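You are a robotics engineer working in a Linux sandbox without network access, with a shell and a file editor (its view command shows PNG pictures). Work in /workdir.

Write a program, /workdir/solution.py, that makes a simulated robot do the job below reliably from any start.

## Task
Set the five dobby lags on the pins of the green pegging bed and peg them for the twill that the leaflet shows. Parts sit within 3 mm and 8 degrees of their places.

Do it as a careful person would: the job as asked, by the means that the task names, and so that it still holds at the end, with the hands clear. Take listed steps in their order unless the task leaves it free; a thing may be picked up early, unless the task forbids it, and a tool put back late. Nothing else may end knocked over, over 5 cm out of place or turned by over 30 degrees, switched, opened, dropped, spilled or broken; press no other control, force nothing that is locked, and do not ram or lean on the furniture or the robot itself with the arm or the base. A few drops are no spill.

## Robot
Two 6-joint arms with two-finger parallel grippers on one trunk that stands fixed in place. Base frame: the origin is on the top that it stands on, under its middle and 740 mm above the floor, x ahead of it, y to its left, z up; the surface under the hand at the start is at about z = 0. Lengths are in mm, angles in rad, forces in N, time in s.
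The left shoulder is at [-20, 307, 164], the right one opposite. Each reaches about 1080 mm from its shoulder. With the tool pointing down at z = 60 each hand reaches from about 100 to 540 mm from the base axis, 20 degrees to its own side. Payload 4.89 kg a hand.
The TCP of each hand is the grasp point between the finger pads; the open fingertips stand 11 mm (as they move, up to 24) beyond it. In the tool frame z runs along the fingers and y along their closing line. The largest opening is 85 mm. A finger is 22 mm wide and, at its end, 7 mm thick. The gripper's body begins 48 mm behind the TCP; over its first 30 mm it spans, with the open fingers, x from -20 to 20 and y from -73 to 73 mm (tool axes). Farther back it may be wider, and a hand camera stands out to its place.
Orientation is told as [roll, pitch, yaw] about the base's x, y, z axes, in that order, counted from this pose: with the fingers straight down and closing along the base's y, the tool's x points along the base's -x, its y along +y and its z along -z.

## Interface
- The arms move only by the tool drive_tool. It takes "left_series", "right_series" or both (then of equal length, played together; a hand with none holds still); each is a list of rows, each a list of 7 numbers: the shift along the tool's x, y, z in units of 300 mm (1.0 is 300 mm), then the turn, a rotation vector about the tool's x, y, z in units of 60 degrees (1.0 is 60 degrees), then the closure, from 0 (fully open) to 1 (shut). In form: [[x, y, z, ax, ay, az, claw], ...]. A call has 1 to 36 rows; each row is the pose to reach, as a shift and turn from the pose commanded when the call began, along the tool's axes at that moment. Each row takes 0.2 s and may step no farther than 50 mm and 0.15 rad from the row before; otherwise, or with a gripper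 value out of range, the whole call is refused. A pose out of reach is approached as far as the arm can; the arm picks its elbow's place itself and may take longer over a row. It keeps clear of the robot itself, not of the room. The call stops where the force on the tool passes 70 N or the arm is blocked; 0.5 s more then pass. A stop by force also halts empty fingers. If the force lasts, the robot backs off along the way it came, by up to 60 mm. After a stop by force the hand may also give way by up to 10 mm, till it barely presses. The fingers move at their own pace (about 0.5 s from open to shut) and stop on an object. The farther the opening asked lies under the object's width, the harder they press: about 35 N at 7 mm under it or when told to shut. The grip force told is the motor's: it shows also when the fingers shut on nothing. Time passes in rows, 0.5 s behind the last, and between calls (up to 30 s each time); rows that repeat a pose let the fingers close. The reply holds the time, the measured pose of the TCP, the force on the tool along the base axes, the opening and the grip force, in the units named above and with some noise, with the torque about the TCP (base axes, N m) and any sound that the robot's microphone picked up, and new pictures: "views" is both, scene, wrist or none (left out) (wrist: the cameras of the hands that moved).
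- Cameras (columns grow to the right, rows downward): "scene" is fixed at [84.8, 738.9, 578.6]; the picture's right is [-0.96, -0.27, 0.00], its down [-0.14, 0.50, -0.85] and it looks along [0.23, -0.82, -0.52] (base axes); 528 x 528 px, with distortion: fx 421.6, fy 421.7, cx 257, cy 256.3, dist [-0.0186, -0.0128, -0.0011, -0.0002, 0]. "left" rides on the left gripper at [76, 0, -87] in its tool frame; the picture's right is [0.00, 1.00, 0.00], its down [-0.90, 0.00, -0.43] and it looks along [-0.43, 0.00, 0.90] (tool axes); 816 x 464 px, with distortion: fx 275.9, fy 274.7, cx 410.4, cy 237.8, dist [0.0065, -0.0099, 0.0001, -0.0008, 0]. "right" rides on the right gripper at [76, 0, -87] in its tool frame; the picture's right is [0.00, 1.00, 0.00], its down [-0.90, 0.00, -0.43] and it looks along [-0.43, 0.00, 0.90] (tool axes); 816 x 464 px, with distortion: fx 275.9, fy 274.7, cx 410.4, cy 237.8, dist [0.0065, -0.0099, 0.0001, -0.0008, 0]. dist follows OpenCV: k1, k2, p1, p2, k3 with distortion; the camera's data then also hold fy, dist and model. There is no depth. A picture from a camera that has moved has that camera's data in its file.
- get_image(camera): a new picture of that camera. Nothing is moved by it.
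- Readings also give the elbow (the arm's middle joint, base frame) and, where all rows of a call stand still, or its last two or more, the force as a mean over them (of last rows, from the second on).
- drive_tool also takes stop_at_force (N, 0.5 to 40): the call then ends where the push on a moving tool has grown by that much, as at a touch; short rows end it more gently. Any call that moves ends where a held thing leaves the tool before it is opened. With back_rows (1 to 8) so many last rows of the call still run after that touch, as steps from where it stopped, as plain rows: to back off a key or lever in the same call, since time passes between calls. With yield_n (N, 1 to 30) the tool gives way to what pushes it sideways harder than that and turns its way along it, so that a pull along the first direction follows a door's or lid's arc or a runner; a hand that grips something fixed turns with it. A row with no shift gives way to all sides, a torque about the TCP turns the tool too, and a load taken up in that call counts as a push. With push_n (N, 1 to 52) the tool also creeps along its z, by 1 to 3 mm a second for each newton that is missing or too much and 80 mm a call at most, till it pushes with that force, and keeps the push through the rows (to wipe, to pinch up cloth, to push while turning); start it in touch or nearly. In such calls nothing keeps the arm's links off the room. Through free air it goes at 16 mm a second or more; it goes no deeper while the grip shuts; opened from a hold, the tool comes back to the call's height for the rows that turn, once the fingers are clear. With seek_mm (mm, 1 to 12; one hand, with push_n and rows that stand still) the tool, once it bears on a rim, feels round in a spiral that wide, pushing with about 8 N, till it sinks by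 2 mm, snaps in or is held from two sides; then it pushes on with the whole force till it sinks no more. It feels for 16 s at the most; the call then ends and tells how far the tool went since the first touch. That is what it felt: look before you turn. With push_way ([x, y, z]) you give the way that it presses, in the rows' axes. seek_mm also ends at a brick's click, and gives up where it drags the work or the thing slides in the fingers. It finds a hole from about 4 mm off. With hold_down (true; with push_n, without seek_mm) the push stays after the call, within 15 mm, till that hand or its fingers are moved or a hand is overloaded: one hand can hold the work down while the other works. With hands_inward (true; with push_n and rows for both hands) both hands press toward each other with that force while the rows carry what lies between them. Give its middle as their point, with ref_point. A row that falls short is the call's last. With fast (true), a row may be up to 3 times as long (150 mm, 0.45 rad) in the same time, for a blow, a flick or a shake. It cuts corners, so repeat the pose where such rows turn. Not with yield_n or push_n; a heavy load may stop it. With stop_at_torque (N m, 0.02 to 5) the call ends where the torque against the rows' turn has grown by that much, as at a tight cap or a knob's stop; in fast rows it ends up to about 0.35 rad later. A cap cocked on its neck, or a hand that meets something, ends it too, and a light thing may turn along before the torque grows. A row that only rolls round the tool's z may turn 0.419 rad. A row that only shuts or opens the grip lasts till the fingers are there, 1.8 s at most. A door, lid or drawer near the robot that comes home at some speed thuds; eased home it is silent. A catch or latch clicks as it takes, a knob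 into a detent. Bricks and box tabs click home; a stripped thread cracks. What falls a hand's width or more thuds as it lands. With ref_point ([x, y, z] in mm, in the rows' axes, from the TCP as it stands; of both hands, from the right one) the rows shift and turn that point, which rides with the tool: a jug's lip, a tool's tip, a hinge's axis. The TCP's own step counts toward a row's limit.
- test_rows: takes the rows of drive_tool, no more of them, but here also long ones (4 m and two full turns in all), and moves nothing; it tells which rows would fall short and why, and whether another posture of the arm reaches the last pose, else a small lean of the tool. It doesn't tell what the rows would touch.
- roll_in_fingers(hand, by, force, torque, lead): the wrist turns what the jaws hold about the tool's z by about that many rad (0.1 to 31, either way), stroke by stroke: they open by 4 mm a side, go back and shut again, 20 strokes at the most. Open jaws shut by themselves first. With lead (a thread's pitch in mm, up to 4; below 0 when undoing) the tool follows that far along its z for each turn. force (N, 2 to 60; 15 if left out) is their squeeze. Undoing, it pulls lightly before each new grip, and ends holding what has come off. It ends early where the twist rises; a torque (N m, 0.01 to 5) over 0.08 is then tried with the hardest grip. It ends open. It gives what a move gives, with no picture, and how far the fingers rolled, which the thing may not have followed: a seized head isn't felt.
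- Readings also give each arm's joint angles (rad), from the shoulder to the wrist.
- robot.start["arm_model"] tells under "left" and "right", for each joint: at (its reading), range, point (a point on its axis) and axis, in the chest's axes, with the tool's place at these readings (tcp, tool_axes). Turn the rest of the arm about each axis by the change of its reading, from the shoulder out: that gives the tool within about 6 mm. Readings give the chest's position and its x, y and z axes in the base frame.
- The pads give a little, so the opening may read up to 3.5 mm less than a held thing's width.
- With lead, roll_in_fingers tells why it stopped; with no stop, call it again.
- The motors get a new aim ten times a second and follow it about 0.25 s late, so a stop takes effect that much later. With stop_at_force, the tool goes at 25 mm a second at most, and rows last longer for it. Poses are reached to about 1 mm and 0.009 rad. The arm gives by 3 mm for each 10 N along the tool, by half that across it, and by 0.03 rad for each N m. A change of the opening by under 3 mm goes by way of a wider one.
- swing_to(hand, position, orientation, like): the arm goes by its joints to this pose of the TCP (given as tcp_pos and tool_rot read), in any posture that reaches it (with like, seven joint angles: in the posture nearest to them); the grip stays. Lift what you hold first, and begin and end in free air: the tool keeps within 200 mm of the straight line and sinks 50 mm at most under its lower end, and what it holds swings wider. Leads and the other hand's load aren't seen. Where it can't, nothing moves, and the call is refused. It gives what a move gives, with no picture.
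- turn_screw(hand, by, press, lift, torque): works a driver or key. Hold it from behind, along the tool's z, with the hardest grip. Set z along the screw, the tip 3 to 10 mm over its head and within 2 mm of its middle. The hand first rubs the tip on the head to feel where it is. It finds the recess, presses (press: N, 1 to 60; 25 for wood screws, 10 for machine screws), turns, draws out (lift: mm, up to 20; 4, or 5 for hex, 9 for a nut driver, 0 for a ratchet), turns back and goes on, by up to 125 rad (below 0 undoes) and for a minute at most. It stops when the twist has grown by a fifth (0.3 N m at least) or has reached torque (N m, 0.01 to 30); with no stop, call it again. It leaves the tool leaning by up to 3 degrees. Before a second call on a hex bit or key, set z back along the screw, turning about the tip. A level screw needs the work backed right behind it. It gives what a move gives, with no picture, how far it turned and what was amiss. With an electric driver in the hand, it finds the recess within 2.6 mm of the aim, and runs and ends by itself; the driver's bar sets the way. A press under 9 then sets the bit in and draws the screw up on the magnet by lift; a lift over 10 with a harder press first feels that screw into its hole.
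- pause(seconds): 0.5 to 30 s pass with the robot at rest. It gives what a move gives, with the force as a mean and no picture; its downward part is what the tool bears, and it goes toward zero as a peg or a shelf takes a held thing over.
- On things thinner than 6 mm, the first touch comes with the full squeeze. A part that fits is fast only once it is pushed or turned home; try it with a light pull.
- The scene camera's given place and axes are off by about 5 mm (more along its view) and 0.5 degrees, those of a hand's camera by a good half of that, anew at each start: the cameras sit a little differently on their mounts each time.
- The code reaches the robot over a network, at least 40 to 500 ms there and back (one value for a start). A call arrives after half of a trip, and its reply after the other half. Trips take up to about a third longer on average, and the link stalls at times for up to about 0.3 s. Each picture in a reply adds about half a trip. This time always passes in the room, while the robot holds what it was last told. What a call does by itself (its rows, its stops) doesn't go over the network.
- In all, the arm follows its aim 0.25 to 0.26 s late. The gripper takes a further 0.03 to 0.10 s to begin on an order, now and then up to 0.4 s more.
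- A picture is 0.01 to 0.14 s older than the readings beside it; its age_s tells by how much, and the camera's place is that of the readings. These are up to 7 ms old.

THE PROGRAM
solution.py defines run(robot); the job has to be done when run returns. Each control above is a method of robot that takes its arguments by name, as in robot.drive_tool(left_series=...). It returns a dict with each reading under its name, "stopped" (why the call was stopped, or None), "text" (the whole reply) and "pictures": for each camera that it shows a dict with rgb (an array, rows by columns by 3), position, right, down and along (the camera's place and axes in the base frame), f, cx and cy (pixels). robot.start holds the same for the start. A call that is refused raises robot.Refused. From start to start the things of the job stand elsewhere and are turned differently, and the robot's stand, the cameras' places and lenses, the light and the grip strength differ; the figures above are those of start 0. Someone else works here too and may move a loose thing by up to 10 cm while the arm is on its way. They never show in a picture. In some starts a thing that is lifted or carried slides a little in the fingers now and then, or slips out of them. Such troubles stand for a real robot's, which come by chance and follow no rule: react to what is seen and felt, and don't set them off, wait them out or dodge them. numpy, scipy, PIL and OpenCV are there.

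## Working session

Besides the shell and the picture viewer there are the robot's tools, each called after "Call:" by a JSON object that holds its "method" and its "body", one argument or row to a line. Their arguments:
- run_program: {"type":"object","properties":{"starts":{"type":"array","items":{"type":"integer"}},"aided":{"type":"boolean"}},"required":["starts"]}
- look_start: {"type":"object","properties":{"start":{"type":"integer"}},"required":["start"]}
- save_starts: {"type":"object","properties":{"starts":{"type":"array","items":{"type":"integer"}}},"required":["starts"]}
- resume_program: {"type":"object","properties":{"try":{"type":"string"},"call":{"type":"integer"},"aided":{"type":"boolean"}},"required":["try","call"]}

Start 0 reads:
time: 0.0
left_tcp_pos: [553.2, -93.3, 256.1]
left_tool_rot: [0.0, 0.0, 0.0]
left_contact_force: [-0.4, 0.1, -0.1]
left_wrist_torque: [0.02, -0.02, -0.03]
left_opening: 85.1
left_gripper_force: 0.1
left_joint angles: [0.616, 0.515, 0.0, 1.148, 1.663, 1.571, 0.616]
left_elbow: [225.3, 291.2, 535.5]
right_tcp_pos: [137.9, -657.3, 299.4]
right_tool_rot: [0.0, 0.0, 0.0]
right_contact_force: [-0.5, -0.3, 0.8]
right_wrist_torque: [-0.01, -0.03, -0.03]
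right_opening: 84.8
right_gripper_force: 0.1
right_joint angles: [-1.82, -0.71, 0.0, 2.14, 1.429, 1.571, -1.82]
right_elbow: [134.6, -153.5, 482.7]
chest position: [-0.1, -0.1, 163.9]
chest axes: [[1.0, 0.0004, 0.0], [-0.0004, 1.0, 0.0], [0.0, 0.0, 1.0]]
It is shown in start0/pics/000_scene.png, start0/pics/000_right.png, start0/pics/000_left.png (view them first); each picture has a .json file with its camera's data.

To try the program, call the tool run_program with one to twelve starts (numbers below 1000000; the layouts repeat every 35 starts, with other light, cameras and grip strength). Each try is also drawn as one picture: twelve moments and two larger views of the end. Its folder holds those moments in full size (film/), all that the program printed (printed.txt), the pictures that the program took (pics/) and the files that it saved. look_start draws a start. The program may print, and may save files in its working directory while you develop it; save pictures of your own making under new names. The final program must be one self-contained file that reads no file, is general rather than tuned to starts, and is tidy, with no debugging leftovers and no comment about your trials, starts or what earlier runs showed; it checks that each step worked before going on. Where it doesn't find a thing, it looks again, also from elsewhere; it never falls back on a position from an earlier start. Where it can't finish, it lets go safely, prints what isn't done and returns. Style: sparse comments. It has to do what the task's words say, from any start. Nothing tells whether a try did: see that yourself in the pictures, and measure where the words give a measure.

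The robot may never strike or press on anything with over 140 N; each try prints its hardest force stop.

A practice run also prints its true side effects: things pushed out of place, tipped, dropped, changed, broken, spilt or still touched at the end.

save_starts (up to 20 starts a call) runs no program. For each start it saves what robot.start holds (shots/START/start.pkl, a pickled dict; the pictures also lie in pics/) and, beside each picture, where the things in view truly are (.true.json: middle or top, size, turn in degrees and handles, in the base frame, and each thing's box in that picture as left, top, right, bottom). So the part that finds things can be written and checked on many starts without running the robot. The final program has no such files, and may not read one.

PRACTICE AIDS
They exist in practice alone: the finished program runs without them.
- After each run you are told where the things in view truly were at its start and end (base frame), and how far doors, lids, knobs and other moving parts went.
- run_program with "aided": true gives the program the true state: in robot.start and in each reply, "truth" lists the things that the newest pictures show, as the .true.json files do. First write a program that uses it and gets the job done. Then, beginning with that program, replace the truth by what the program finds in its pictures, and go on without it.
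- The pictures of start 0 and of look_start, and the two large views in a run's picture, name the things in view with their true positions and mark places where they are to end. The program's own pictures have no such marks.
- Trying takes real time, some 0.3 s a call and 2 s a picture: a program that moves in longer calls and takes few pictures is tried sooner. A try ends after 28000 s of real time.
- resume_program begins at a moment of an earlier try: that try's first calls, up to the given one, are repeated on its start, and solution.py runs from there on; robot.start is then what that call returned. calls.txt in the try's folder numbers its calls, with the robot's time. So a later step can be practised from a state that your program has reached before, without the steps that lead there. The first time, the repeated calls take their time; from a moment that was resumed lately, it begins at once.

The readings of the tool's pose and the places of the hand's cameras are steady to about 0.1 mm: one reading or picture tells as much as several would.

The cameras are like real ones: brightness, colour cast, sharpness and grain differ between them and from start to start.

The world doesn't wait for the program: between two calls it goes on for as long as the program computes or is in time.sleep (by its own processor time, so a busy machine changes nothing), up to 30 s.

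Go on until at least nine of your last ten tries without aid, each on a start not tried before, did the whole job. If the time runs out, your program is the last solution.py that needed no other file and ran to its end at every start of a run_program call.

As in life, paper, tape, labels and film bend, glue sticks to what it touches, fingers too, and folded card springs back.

```bash
cd /workdir; ls -laR . | head -50; cat start0/pics/*.json
```

```text
.:
total 16
drwxr-xr-x  4 agent agent 4096 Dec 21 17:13 .
drwxr-xr-x 22 root  root  4096 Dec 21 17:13 ..
drwxr-xr-x  2 agent agent 4096 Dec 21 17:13 pics
drwxr-xr-x  3 agent agent 4096 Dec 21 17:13 start0

./pics:
total 8
drwxr-xr-x 2 agent agent 4096 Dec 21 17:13 .
drwxr-xr-x 4 agent agent 4096 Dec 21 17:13 ..

./start0:
total 12
drwxr-xr-x 3 agent agent 4096 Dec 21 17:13 .
drwxr-xr-x 4 agent agent 4096 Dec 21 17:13 ..
drwxr-xr-x 2 agent agent 4096 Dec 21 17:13 pics

./start0/pics:
total 1216
drwxr-xr-x 2 agent agent   4096 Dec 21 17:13 .
drwxr-xr-x 3 agent agent   4096 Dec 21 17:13 ..
-rw-r--r-- 1 agent agent    273 Jan  1  1970 000_left.json
-rw-r--r-- 1 agent agent 457123 Jan  1  1970 000_left.png
-rw-r--r-- 1 agent agent    272 Jan  1  1970 000_right.json
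-rw-r--r-- 1 agent agent 385927 Jan  1  1970 000_right.png
-rw-r--r-- 1 agent agent    275 Jan  1  1970 000_scene.json
-rw-r--r-- 1 agent agent 373856 Jan  1  1970 000_scene.png
{"position": [476.9, -94.0, 342.6], "right": [0.0009, 1.0, -0.0003], "down": [0.9033, -0.0007, 0.4291], "along": [0.4291, -0.0006, -0.9033], "f": 275.9, "cx": 410.4, "cy": 237.8, "fy": 274.7, "dist": [0.0065, -0.0099, 0.0001, -0.0008, 0], "model": "radial", "age_s": 0.024}{"position": [61.7, -657.3, 385.3], "right": [0.0013, 1.0, -0.0006], "down": [0.9035, -0.001, 0.4287], "along": [0.4287, -0.0011, -0.9035], "f": 275.9, "cx": 410.4, "cy": 237.8, "fy": 274.7, "dist": [0.0065, -0.0099, 0.0001, -0.0008, 0], "model": "radial", "age_s": 0.036}{"position": [84.8, 738.9, 578.6], "right": [-0.9618, -0.2736, 0.0], "down": [-0.1428, 0.5021, -0.8529], "along": [0.2334, -0.8204, -0.522], "f": 421.6, "cx": 257.0, "cy": 256.3, "fy": 421.7, "dist": [-0.0186, -0.0128, -0.0011, -0.0002, 0], "model": "radial", "age_s": 0.074}
```

View /workdir/start0/pics/000_scene.png

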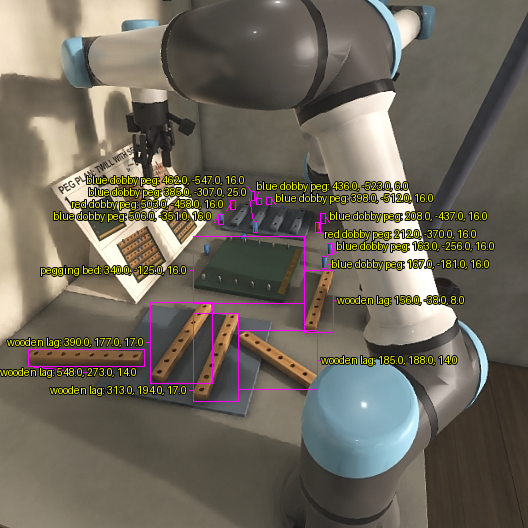

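View /workdir/start0/pics/000_left.png

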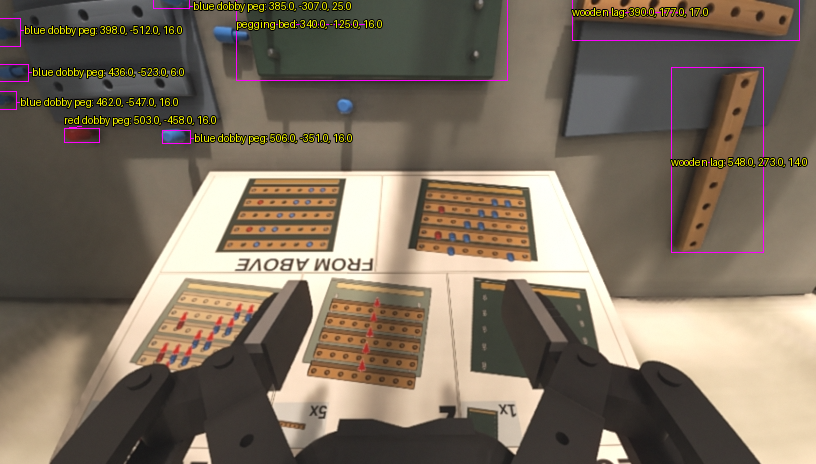

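View /workdir/start0/pics/000_right.png

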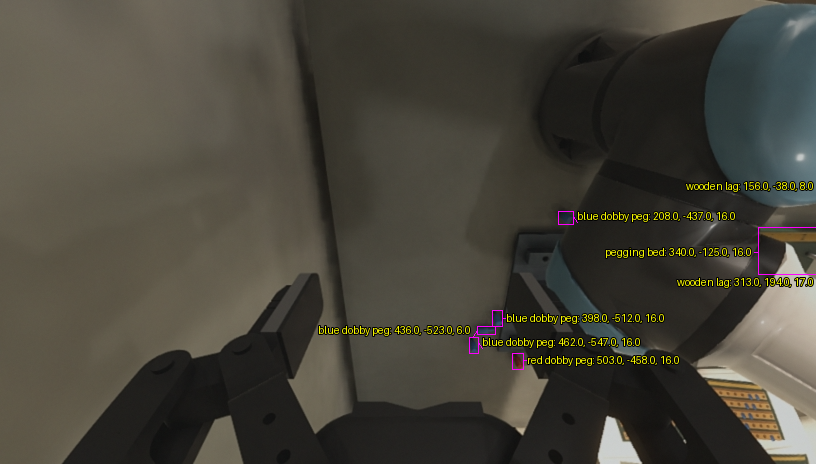

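Call:
{"method": "save_starts", "body": {
  "starts": [0,1,2,3,4,5,6,7,8,9,10,11,12,13,14,15,16,17,18,19]
}}

```text
shots/0: start.pkl, pics/000_scene.true.json, pics/000_right.true.json, pics/000_left.true.json
shots/1: start.pkl, pics/000_scene.true.json, pics/000_right.true.json, pics/000_left.true.json
shots/2: start.pkl, pics/000_scene.true.json, pics/000_right.true.json, pics/000_left.true.json
shots/3: start.pkl, pics/000_scene.true.json, pics/000_right.true.json, pics/000_left.true.json
shots/4: start.pkl, pics/000_scene.true.json, pics/000_right.true.json, pics/000_left.true.json
shots/5: start.pkl, pics/000_scene.true.json, pics/000_right.true.json, pics/000_left.true.json
shots/6: start.pkl, pics/000_scene.true.json, pics/000_right.true.json, pics/000_left.true.json
shots/7: start.pkl, pics/000_scene.true.json, pics/000_right.true.json, pics/000_left.true.json
shots/8: start.pkl, pics/000_scene.true.json, pics/000_right.true.json, pics/000_left.true.json
shots/9: start.pkl, pics/000_scene.true.json, pics/000_right.true.json, pics/000_left.true.json
shots/10: start.pkl, pics/000_scene.true.json, pics/000_right.true.json, pics/000_left.true.json
shots/11: start.pkl, pics/000_scene.true.json, pics/000_right.true.json, pics/000_left.true.json
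shots/12: start.pkl, pics/000_scene.true.json, pics/000_right.true.json, pics/000_left.true.json
shots/13: start.pkl, pics/000_scene.true.json, pics/000_right.true.json, pics/000_left.true.json
shots/14: start.pkl, pics/000_scene.true.json, pics/000_right.true.json, pics/000_left.true.json
shots/15: start.pkl, pics/000_scene.true.json, pics/000_right.true.json, pics/000_left.true.json
shots/16: start.pkl, pics/000_scene.true.json, pics/000_right.true.json, pics/000_left.true.json
shots/17: start.pkl, pics/000_scene.true.json, pics/000_right.true.json, pics/000_left.true.json
shots/18: start.pkl, pics/000_scene.true.json, pics/000_right.true.json, pics/000_left.true.json
shots/19: start.pkl, pics/000_scene.true.json, pics/000_right.true.json, pics/000_left.true.json
```

Call:
{"method": "look_start", "body": {
  "start": 1
}}

```text
time: 0.0
left_tcp_pos: [474.8, -9.8, 283.3]
left_tool_rot: [0.0, 0.0, 0.002]
left_contact_force: [-0.3, 0.7, -0.8]
left_wrist_torque: [0.03, -0.02, 0.0]
left_opening: 85.4
left_gripper_force: 0.1
left_joint angles: [0.578, 0.222, 0.0, 1.485, 1.707, 1.571, 0.578]
left_elbow: [135.9, 365.5, 577.9]
right_tcp_pos: [163.2, -676.1, 243.1]
right_tool_rot: [0.0, 0.0, 0.0]
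right_contact_force: [0.4, -0.5, 0.7]
right_wrist_torque: [0.01, 0.03, 0.0]
right_opening: 85.2
right_gripper_force: 0.0
right_joint angles: [-1.696, -0.628, 0.0, 2.257, 1.628, 1.571, -1.696]
right_elbow: [96.4, -173.3, 507.2]
chest position: [0.1, 0.1, 164.1]
chest axes: [[1.0, 0.0004, 0.0], [-0.0004, 1.0, 0.0], [0.0, 0.0, 1.0]]
head pan, tilt: [-0.175, 1.094]
pictures: runs/002_start1/pics/000_scene.png, runs/002_start1/pics/000_right.png, runs/002_start1/pics/000_left.png
```

```bash
cd /workdir; ls shots/0 shots/0/pics runs/*; cat shots/0/pics/000_scene.true.json; echo; cat shots/0/pics/000_left.true.json; python3 -c "
import pickle
d=pickle.load(open('shots/0/start.pkl','rb'))
for k,v in d.items():
    if k=='pictures':
        for c,p in v.items(): print(c,{a:(b if a!='rgb' else b.shape) for a,b in p.items()})
    else: print(k,v)
"; nproc; free -g; python3 -c "import cv2,scipy,numpy,sys;print(cv2.__version__,scipy.__version__,numpy.__version__,sys.version)"; pip list 2>/dev/null
```

```text
runs/002_start1:
pics

shots/0:
pics
start.pkl

shots/0/pics:
000_left.json
000_left.png
000_left.true.json
000_right.json
000_right.png
000_right.true.json
000_scene.json
000_scene.png
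000_scene.true.json
{"time_s": 0.0, "things": [{"name": "pegging bed", "centre": [340.0, -125.0, 16.0], "size": [244.0, 220.0, 31.0], "yaw": -90.0, "tilt": 0, "foot_top_z": [0.0, 31.0], "box": [193, 236, 304, 303]}, {"name": "wooden lag", "centre": [156.0, -38.0, 8.0], "size": [216.0, 24.0, 16.0], "yaw": 88.0, "tilt": 0, "foot_top_z": [0.0, 16.0], "box": [304, 270, 333, 332]}, {"name": "wooden lag", "centre": [313.0, 194.0, 17.0], "size": [216.0, 24.0, 16.0], "yaw": -86.0, "tilt": 0, "foot_top_z": [9.0, 25.0], "box": [193, 313, 238, 401]}, {"name": "wooden lag", "centre": [390.0, 177.0, 17.0], "size": [216.0, 24.0, 16.0], "yaw": 88.0, "tilt": 0, "foot_top_z": [9.0, 25.0], "box": [150, 302, 212, 383]}, {"name": "wooden lag", "centre": [185.0, 188.0, 14.0], "size": [216.0, 24.0, 16.0], "yaw": 154.0, "tilt": 4, "foot_top_z": [0.0, 28.0], "box": [238, 330, 317, 389]}, {"name": "wooden lag", "centre": [548.0, 273.0, 14.0], "size": [216.0, 24.0, 16.0], "yaw": -169.0, "tilt": 3, "foot_top_z": [0.0, 28.0], "box": [28, 349, 144, 366]}, {"name": "blue dobby peg", "centre": [163.0, -256.0, 16.0], "size": [13.0, 13.0, 31.0], "yaw": -2.0, "tilt": 0, "foot_top_z": [0.0, 31.0], "box": [327, 243, 332, 254]}, {"name": "blue dobby peg", "centre": [436.0, -523.0, 6.0], "size": [13.0, 13.0, 31.0], "yaw": -179.0, "tilt": 90, "foot_top_z": [-3.0, 16.0], "box": [256, 198, 261, 204]}, {"name": "blue dobby peg", "centre": [208.0, -437.0, 16.0], "size": [13.0, 13.0, 31.0], "yaw": 78.0, "tilt": 0, "foot_top_z": [0.0, 31.0], "box": [320, 213, 325, 223]}, {"name": "blue dobby peg", "centre": [506.0, -351.0, 16.0], "size": [13.0, 13.0, 31.0], "yaw": -53.0, "tilt": 0, "foot_top_z": [0.0, 31.0], "box": [218, 214, 223, 224]}, {"name": "red dobby peg", "centre": [212.0, -370.0, 16.0], "size": [13.0, 13.0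, 31.0], "yaw": -112.0, "tilt": 0, "foot_top_z": [0.0, 31.0], "box": [315, 222, 320, 232]}, {"name": "blue dobby peg", "centre": [167.0, -181.0, 16.0], "size": [13.0, 13.0, 31.0], "yaw": -78.0, "tilt": 0, "foot_top_z": [0.0, 31.0], "box": [321, 256, 327, 268]}, {"name": "blue dobby peg", "centre": [385.0, -307.0, 25.0], "size": [13.0, 13.0, 31.0], "yaw": 82.0, "tilt": 0, "foot_top_z": [9.0, 40.0], "box": [253, 221, 257, 232]}, {"name": "blue dobby peg", "centre": [462.0, -547.0, 16.0], "size": [13.0, 13.0, 31.0], "yaw": 16.0, "tilt": 0, "foot_top_z": [0.0, 31.0], "box": [251, 191, 254, 200]}, {"name": "blue dobby peg", "centre": [398.0, -512.0, 16.0], "size": [13.0, 13.0, 31.0], "yaw": -32.0, "tilt": 0, "foot_top_z": [0.0, 31.0], "box": [266, 197, 271, 204]}, {"name": "red dobby peg", "centre": [503.0, -458.0, 16.0], "size": [13.0, 13.0, 31.0], "yaw": 157.0, "tilt": 0, "foot_top_z": [0.0, 31.0], "box": [230, 200, 235, 209]}]}
{"time_s": 0.0, "things": [{"name": "pegging bed", "centre": [340.0, -125.0, 16.0], "size": [244.0, 220.0, 31.0], "yaw": -90.0, "tilt": 0, "foot_top_z": [0.0, 31.0], "box": [236, -32, 507, 80]}, {"name": "wooden lag", "centre": [156.0, -38.0, 8.0], "size": [216.0, 24.0, 16.0], "yaw": 88.0, "tilt": 0, "foot_top_z": [0.0, 16.0]}, {"name": "wooden lag", "centre": [313.0, 194.0, 17.0], "size": [216.0, 24.0, 16.0], "yaw": -86.0, "tilt": 0, "foot_top_z": [9.0, 25.0]}, {"name": "wooden lag", "centre": [390.0, 177.0, 17.0], "size": [216.0, 24.0, 16.0], "yaw": 88.0, "tilt": 0, "foot_top_z": [9.0, 25.0], "box": [572, -17, 799, 40]}, {"name": "wooden lag", "centre": [185.0, 188.0, 14.0], "size": [216.0, 24.0, 16.0], "yaw": 154.0, "tilt": 4, "foot_top_z": [0.0, 28.0]}, {"name": "wooden lag", "centre": [548.0, 273.0, 14.0], "size": [216.0, 24.0, 16.0], "yaw": -169.0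, "tilt": 3, "foot_top_z": [0.0, 28.0], "box": [671, 67, 763, 252]}, {"name": "blue dobby peg", "centre": [163.0, -256.0, 16.0], "size": [13.0, 13.0, 31.0], "yaw": -2.0, "tilt": 0, "foot_top_z": [0.0, 31.0]}, {"name": "blue dobby peg", "centre": [436.0, -523.0, 6.0], "size": [13.0, 13.0, 31.0], "yaw": -179.0, "tilt": 90, "foot_top_z": [-3.0, 16.0], "box": [-4, 64, 28, 81]}, {"name": "blue dobby peg", "centre": [208.0, -437.0, 16.0], "size": [13.0, 13.0, 31.0], "yaw": 78.0, "tilt": 0, "foot_top_z": [0.0, 31.0]}, {"name": "blue dobby peg", "centre": [506.0, -351.0, 16.0], "size": [13.0, 13.0, 31.0], "yaw": -53.0, "tilt": 0, "foot_top_z": [0.0, 31.0], "box": [162, 130, 190, 143]}, {"name": "red dobby peg", "centre": [212.0, -370.0, 16.0], "size": [13.0, 13.0, 31.0], "yaw": -112.0, "tilt": 0, "foot_top_z": [0.0, 31.0]}, {"name": "blue dobby peg", "centre": [167.0, -181.0, 16.0], "size": [13.0, 13.0, 31.0], "yaw": -78.0, "tilt": 0, "foot_top_z": [0.0, 31.0]}, {"name": "blue dobby peg", "centre": [385.0, -307.0, 25.0], "size": [13.0, 13.0, 31.0], "yaw": 82.0, "tilt": 0, "foot_top_z": [9.0, 40.0], "box": [153, -19, 189, 8]}, {"name": "blue dobby peg", "centre": [462.0, -547.0, 16.0], "size": [13.0, 13.0, 31.0], "yaw": 16.0, "tilt": 0, "foot_top_z": [0.0, 31.0], "box": [-22, 91, 16, 109]}, {"name": "blue dobby peg", "centre": [398.0, -512.0, 16.0], "size": [13.0, 13.0, 31.0], "yaw": -32.0, "tilt": 0, "foot_top_z": [0.0, 31.0], "box": [-19, 18, 20, 46]}, {"name": "red dobby peg", "centre": [503.0, -458.0, 16.0], "size": [13.0, 13.0, 31.0], "yaw": 157.0, "tilt": 0, "foot_top_z": [0.0, 31.0], "box": [64, 128, 99, 142]}]}stopped None
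text time: 0.0
left_tcp_pos: [553.2, -93.3, 256.1]
left_tool_rot: [0.0, 0.0, 0.0]
left_contact_force: [-0.4, 0.1, -0.1]
left_wrist_torque: [0.02, -0.02, -0.03]
left_opening: 85.1
left_gripper_force: 0.1
left_joint angles: [0.616, 0.515, 0.0, 1.148, 1.663, 1.571, 0.616]
left_elbow: [225.3, 291.2, 535.5]
right_tcp_pos: [137.9, -657.3, 299.4]
right_tool_rot: [0.0, 0.0, 0.0]
right_contact_force: [-0.5, -0.3, 0.8]
right_wrist_torque: [-0.01, -0.03, -0.03]
right_opening: 84.8
right_gripper_force: 0.1
right_joint angles: [-1.82, -0.71, 0.0, 2.14, 1.429, 1.571, -1.82]
right_elbow: [134.6, -153.5, 482.7]
chest position: [-0.1, -0.1, 163.9]
chest axes: [[1.0, 0.0004, 0.0], [-0.0004, 1.0, 0.0], [0.0, 0.0, 1.0]]
time 0.0
left_tcp_pos [553.2, -93.3, 256.1]
left_tool_rot [0.0, 0.0, 0.0]
left_contact_force [-0.4, 0.1, -0.1]
left_wrist_torque [0.02, -0.02, -0.03]
left_opening 85.1
left_gripper_force 0.1
left_joint angles [0.616, 0.515, 0.0, 1.148, 1.663, 1.571, 0.616]
left_elbow [225.3, 291.2, 535.5]
right_tcp_pos [137.9, -657.3, 299.4]
right_tool_rot [0.0, 0.0, 0.0]
right_contact_force [-0.5, -0.3, 0.8]
right_wrist_torque [-0.01, -0.03, -0.03]
right_opening 84.8
right_gripper_force 0.1
right_joint angles [-1.82, -0.71, 0.0, 2.14, 1.429, 1.571, -1.82]
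right_elbow [134.6, -153.5, 482.7]
chest position [-0.1, -0.1, 163.9]
chest axes [[1.0, 0.0004, 0.0], [-0.0004, 1.0, 0.0], [0.0, 0.0, 1.0]]
scene {'position': array([ 84.8, 738.9, 578.6]), 'right': array([-0.9618, -0.2736,  0.    ]), 'down': array([-0.1428,  0.5021, -0.8529]), 'along': array([ 0.2334, -0.8204, -0.522 ]), 'f': 421.6, 'cx': 257.0, 'cy': 256.3, 'fy': 421.7, 'dist': array([-0.0186, -0.0128, -0.0011, -0.0002,  0.    ]), 'model': 'radial', 'age_s': 0.074, 'rgb': (528, 528, 3)}
right {'position': array([  61.7, -657.3,  385.3]), 'right': array([ 1.3e-03,  1.0e+00, -6.0e-04]), 'down': array([ 0.9035, -0.001 ,  0.4287]), 'along': array([ 0.4287, -0.0011, -0.9035]), 'f': 275.9, 'cx': 410.4, 'cy': 237.8, 'fy': 274.7, 'dist': array([ 0.0065, -0.0099,  0.0001, -0.0008,  0.    ]), 'model': 'radial', 'age_s': 0.036, 'rgb': (464, 816, 3)}
left {'position': array([476.9, -94. , 342.6]), 'right': array([ 9.e-04,  1.e+00, -3.e-04]), 'down': array([ 9.033e-01, -7.000e-04,  4.291e-01]), 'along': array([ 4.291e-01, -6.000e-04, -9.033e-01]), 'f': 275.9, 'cx': 410.4, 'cy': 237.8, 'fy': 274.7, 'dist': array([ 0.0065, -0.0099,  0.0001, -0.0008,  0.    ]), 'model': 'radial', 'age_s': 0.024, 'rgb': (464, 816, 3)}
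arm_model {'left': {'at': [0.61662, 0.51417, 0.0, 1.14843, 1.66243, 1.5708, 0.61697], 'range': [[-2.96706, 2.96706], [-1.65806, 1.95477], [0.0, 0.0], [0.03491, 2.86234], [-1.15192, 4.76475], [-2.96706, 2.96706], [-3.05433, 3.05433]], 'point': [[60.0, 420.0, 0.0], [-19.8, 307.4, 0.0], [-19.8, 307.4, 0.0], [226.5, 293.4, 370.1], [544.9, 67.7, 334.2], [471.5, -35.9, 334.2], [553.1, -93.7, 234.2]], 'axis': [[0.0, 0.0, -1.0], [0.5782, 0.8159, 0.0], [0.0, 0.0, 0.0], [0.5782, 0.8159, 0.0], [-0.5782, -0.8159, 0.0], [0.8159, -0.5782, 0.0], [0.0, 0.0001, 1.0]], 'slides': [False, False, False, False, False, False, False], 'tcp': [553.1, -93.7, 92.2], 'tool_axes': [[-1.0, -0.0004, 0.0], [-0.0004, 1.0, -0.0001], [0.0, -0.0001, -1.0]]}, 'right': {'at': [-1.8202, -0.71105, 0.0, 2.14012, 1.42942, 1.57097, -1.8202], 'range': [[-2.96706, 2.96706], [-1.65806, 1.95477], [0.0, 0.0], [0.03491, 2.86234], [-1.15192, 4.76475], [-2.96706, 2.96706], [-3.05433, 3.05433]], 'point': [[60.0, -420.0, 0.0], [193.7, -454.1, 0.0], [193.7, -454.1, 0.0], [135.3, -152.9, 322.0], [39.5, -529.0, 377.4], [162.5, -560.4, 377.4], [137.8, -657.3, 277.4]], 'axis': [[0.0, 0.0, 1.0], [0.969, -0.2469, 0.0], [0.0, 0.0, 0.0], [0.969, -0.2469, 0.0], [-0.969, 0.2469, 0.0], [0.2469, 0.969, -0.0003], [-0.0002, -0.0002, -1.0]], 'slides': [False, False, False, False, False, False, False], 'tcp': [137.8, -657.3, 135.4], 'tool_axes': [[-1.0, 0.0, 0.0002], [0.0, 1.0, -0.0002], [-0.0002, -0.0002, -1.0]]}}
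2
               total        used        free      shared  buff/cache   available
Mem:               3           0           3           0           0           3
Swap:              0           0           0
4.12.0 1.16.1 2.3.5 3.13.15 (main, Aug  5 2026, 12:25:43) [GCC 15.3.0]
```

View /workdir/runs/002_start1/pics/000_scene.png

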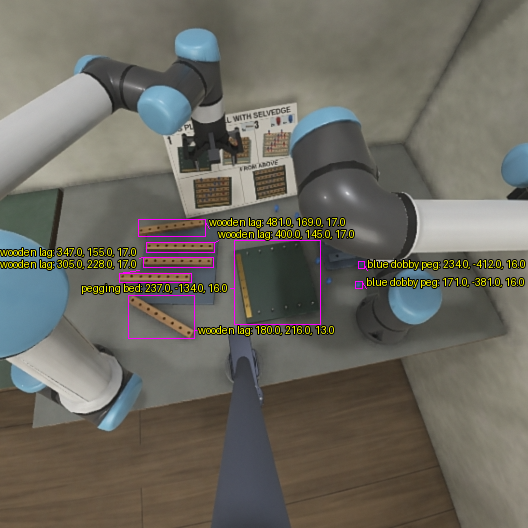

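View /workdir/runs/002_start1/pics/000_left.png

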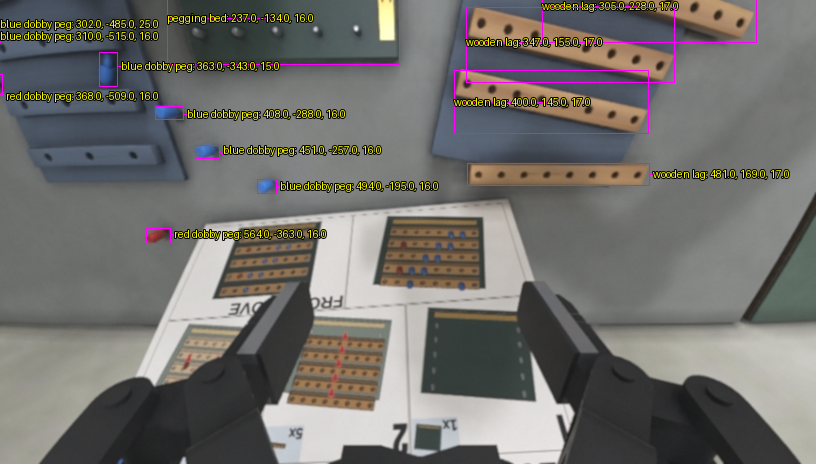

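Call:
{"method": "save_starts", "body": {
  "starts": [20,21,22,23,24,25,26,27,28,29,30,31,32,33,34]
}}

```text
shots/20: start.pkl, pics/000_scene.true.json, pics/000_right.true.json, pics/000_left.true.json
shots/21: start.pkl, pics/000_scene.true.json, pics/000_right.true.json, pics/000_left.true.json
shots/22: start.pkl, pics/000_scene.true.json, pics/000_right.true.json, pics/000_left.true.json
shots/23: start.pkl, pics/000_scene.true.json, pics/000_right.true.json, pics/000_left.true.json
shots/24: start.pkl, pics/000_scene.true.json, pics/000_right.true.json, pics/000_left.true.json
shots/25: start.pkl, pics/000_scene.true.json, pics/000_right.true.json, pics/000_left.true.json
shots/26: start.pkl, pics/000_scene.true.json, pics/000_right.true.json, pics/000_left.true.json
shots/27: start.pkl, pics/000_scene.true.json, pics/000_right.true.json, pics/000_left.true.json
shots/28: start.pkl, pics/000_scene.true.json, pics/000_right.true.json, pics/000_left.true.json
shots/29: start.pkl, pics/000_scene.true.json, pics/000_right.true.json, pics/000_left.true.json
shots/30: start.pkl, pics/000_scene.true.json, pics/000_right.true.json, pics/000_left.true.json
shots/31: start.pkl, pics/000_scene.true.json, pics/000_right.true.json, pics/000_left.true.json
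shots/32: start.pkl, pics/000_scene.true.json, pics/000_right.true.json, pics/000_left.true.json
shots/33: start.pkl, pics/000_scene.true.json, pics/000_right.true.json, pics/000_left.true.json
shots/34: start.pkl, pics/000_scene.true.json, pics/000_right.true.json, pics/000_left.true.json
```

```bash
cd /workdir; mkdir -p tmp; cat > mont.py <<'E'
import sys,cv2,numpy as np
def mont(files,out,cols,scale=1.0,labels=None):
    ims=[cv2.imread(f) if isinstance(f,str) else f for f in files]
    ims=[cv2.resize(i,None,fx=scale,fy=scale,interpolation=cv2.INTER_AREA if scale<1 else cv2.INTER_CUBIC) for i in ims]
    h=max(i.shape[0] for i in ims);w=max(i.shape[1] for i in ims)
    rows=(len(ims)+cols-1)//cols
    M=np.zeros((rows*h,cols*w,3),np.uint8)
    for k,i in enumerate(ims):
        r,c=divmod(k,cols); M[r*h:r*h+i.shape[0],c*w:c*w+i.shape[1]]=i
        if labels: cv2.putText(M,str(labels[k]),(c*w+3,r*h+15),0,0.5,(0,255,255),1)
    cv2.imwrite(out,M)
if __name__=='__main__':
    mont(sys.argv[4:],sys.argv[1],int(sys.argv[2]),float(sys.argv[3]),[f.split('/')[-1][:12] if 'shots' not in f else f.split('/')[1] for f in sys.argv[4:]])
E
python3 mont.py tmp/m1.png 4 0.9 $(for i in $(seq 0 11); do echo shots/$i/pics/000_scene.png; done)
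python3 mont.py tmp/m2.png 3 0.8 $(for i in $(seq 0 11); do echo shots/$i/pics/000_left.png; done)
```

```text
(no output)
```

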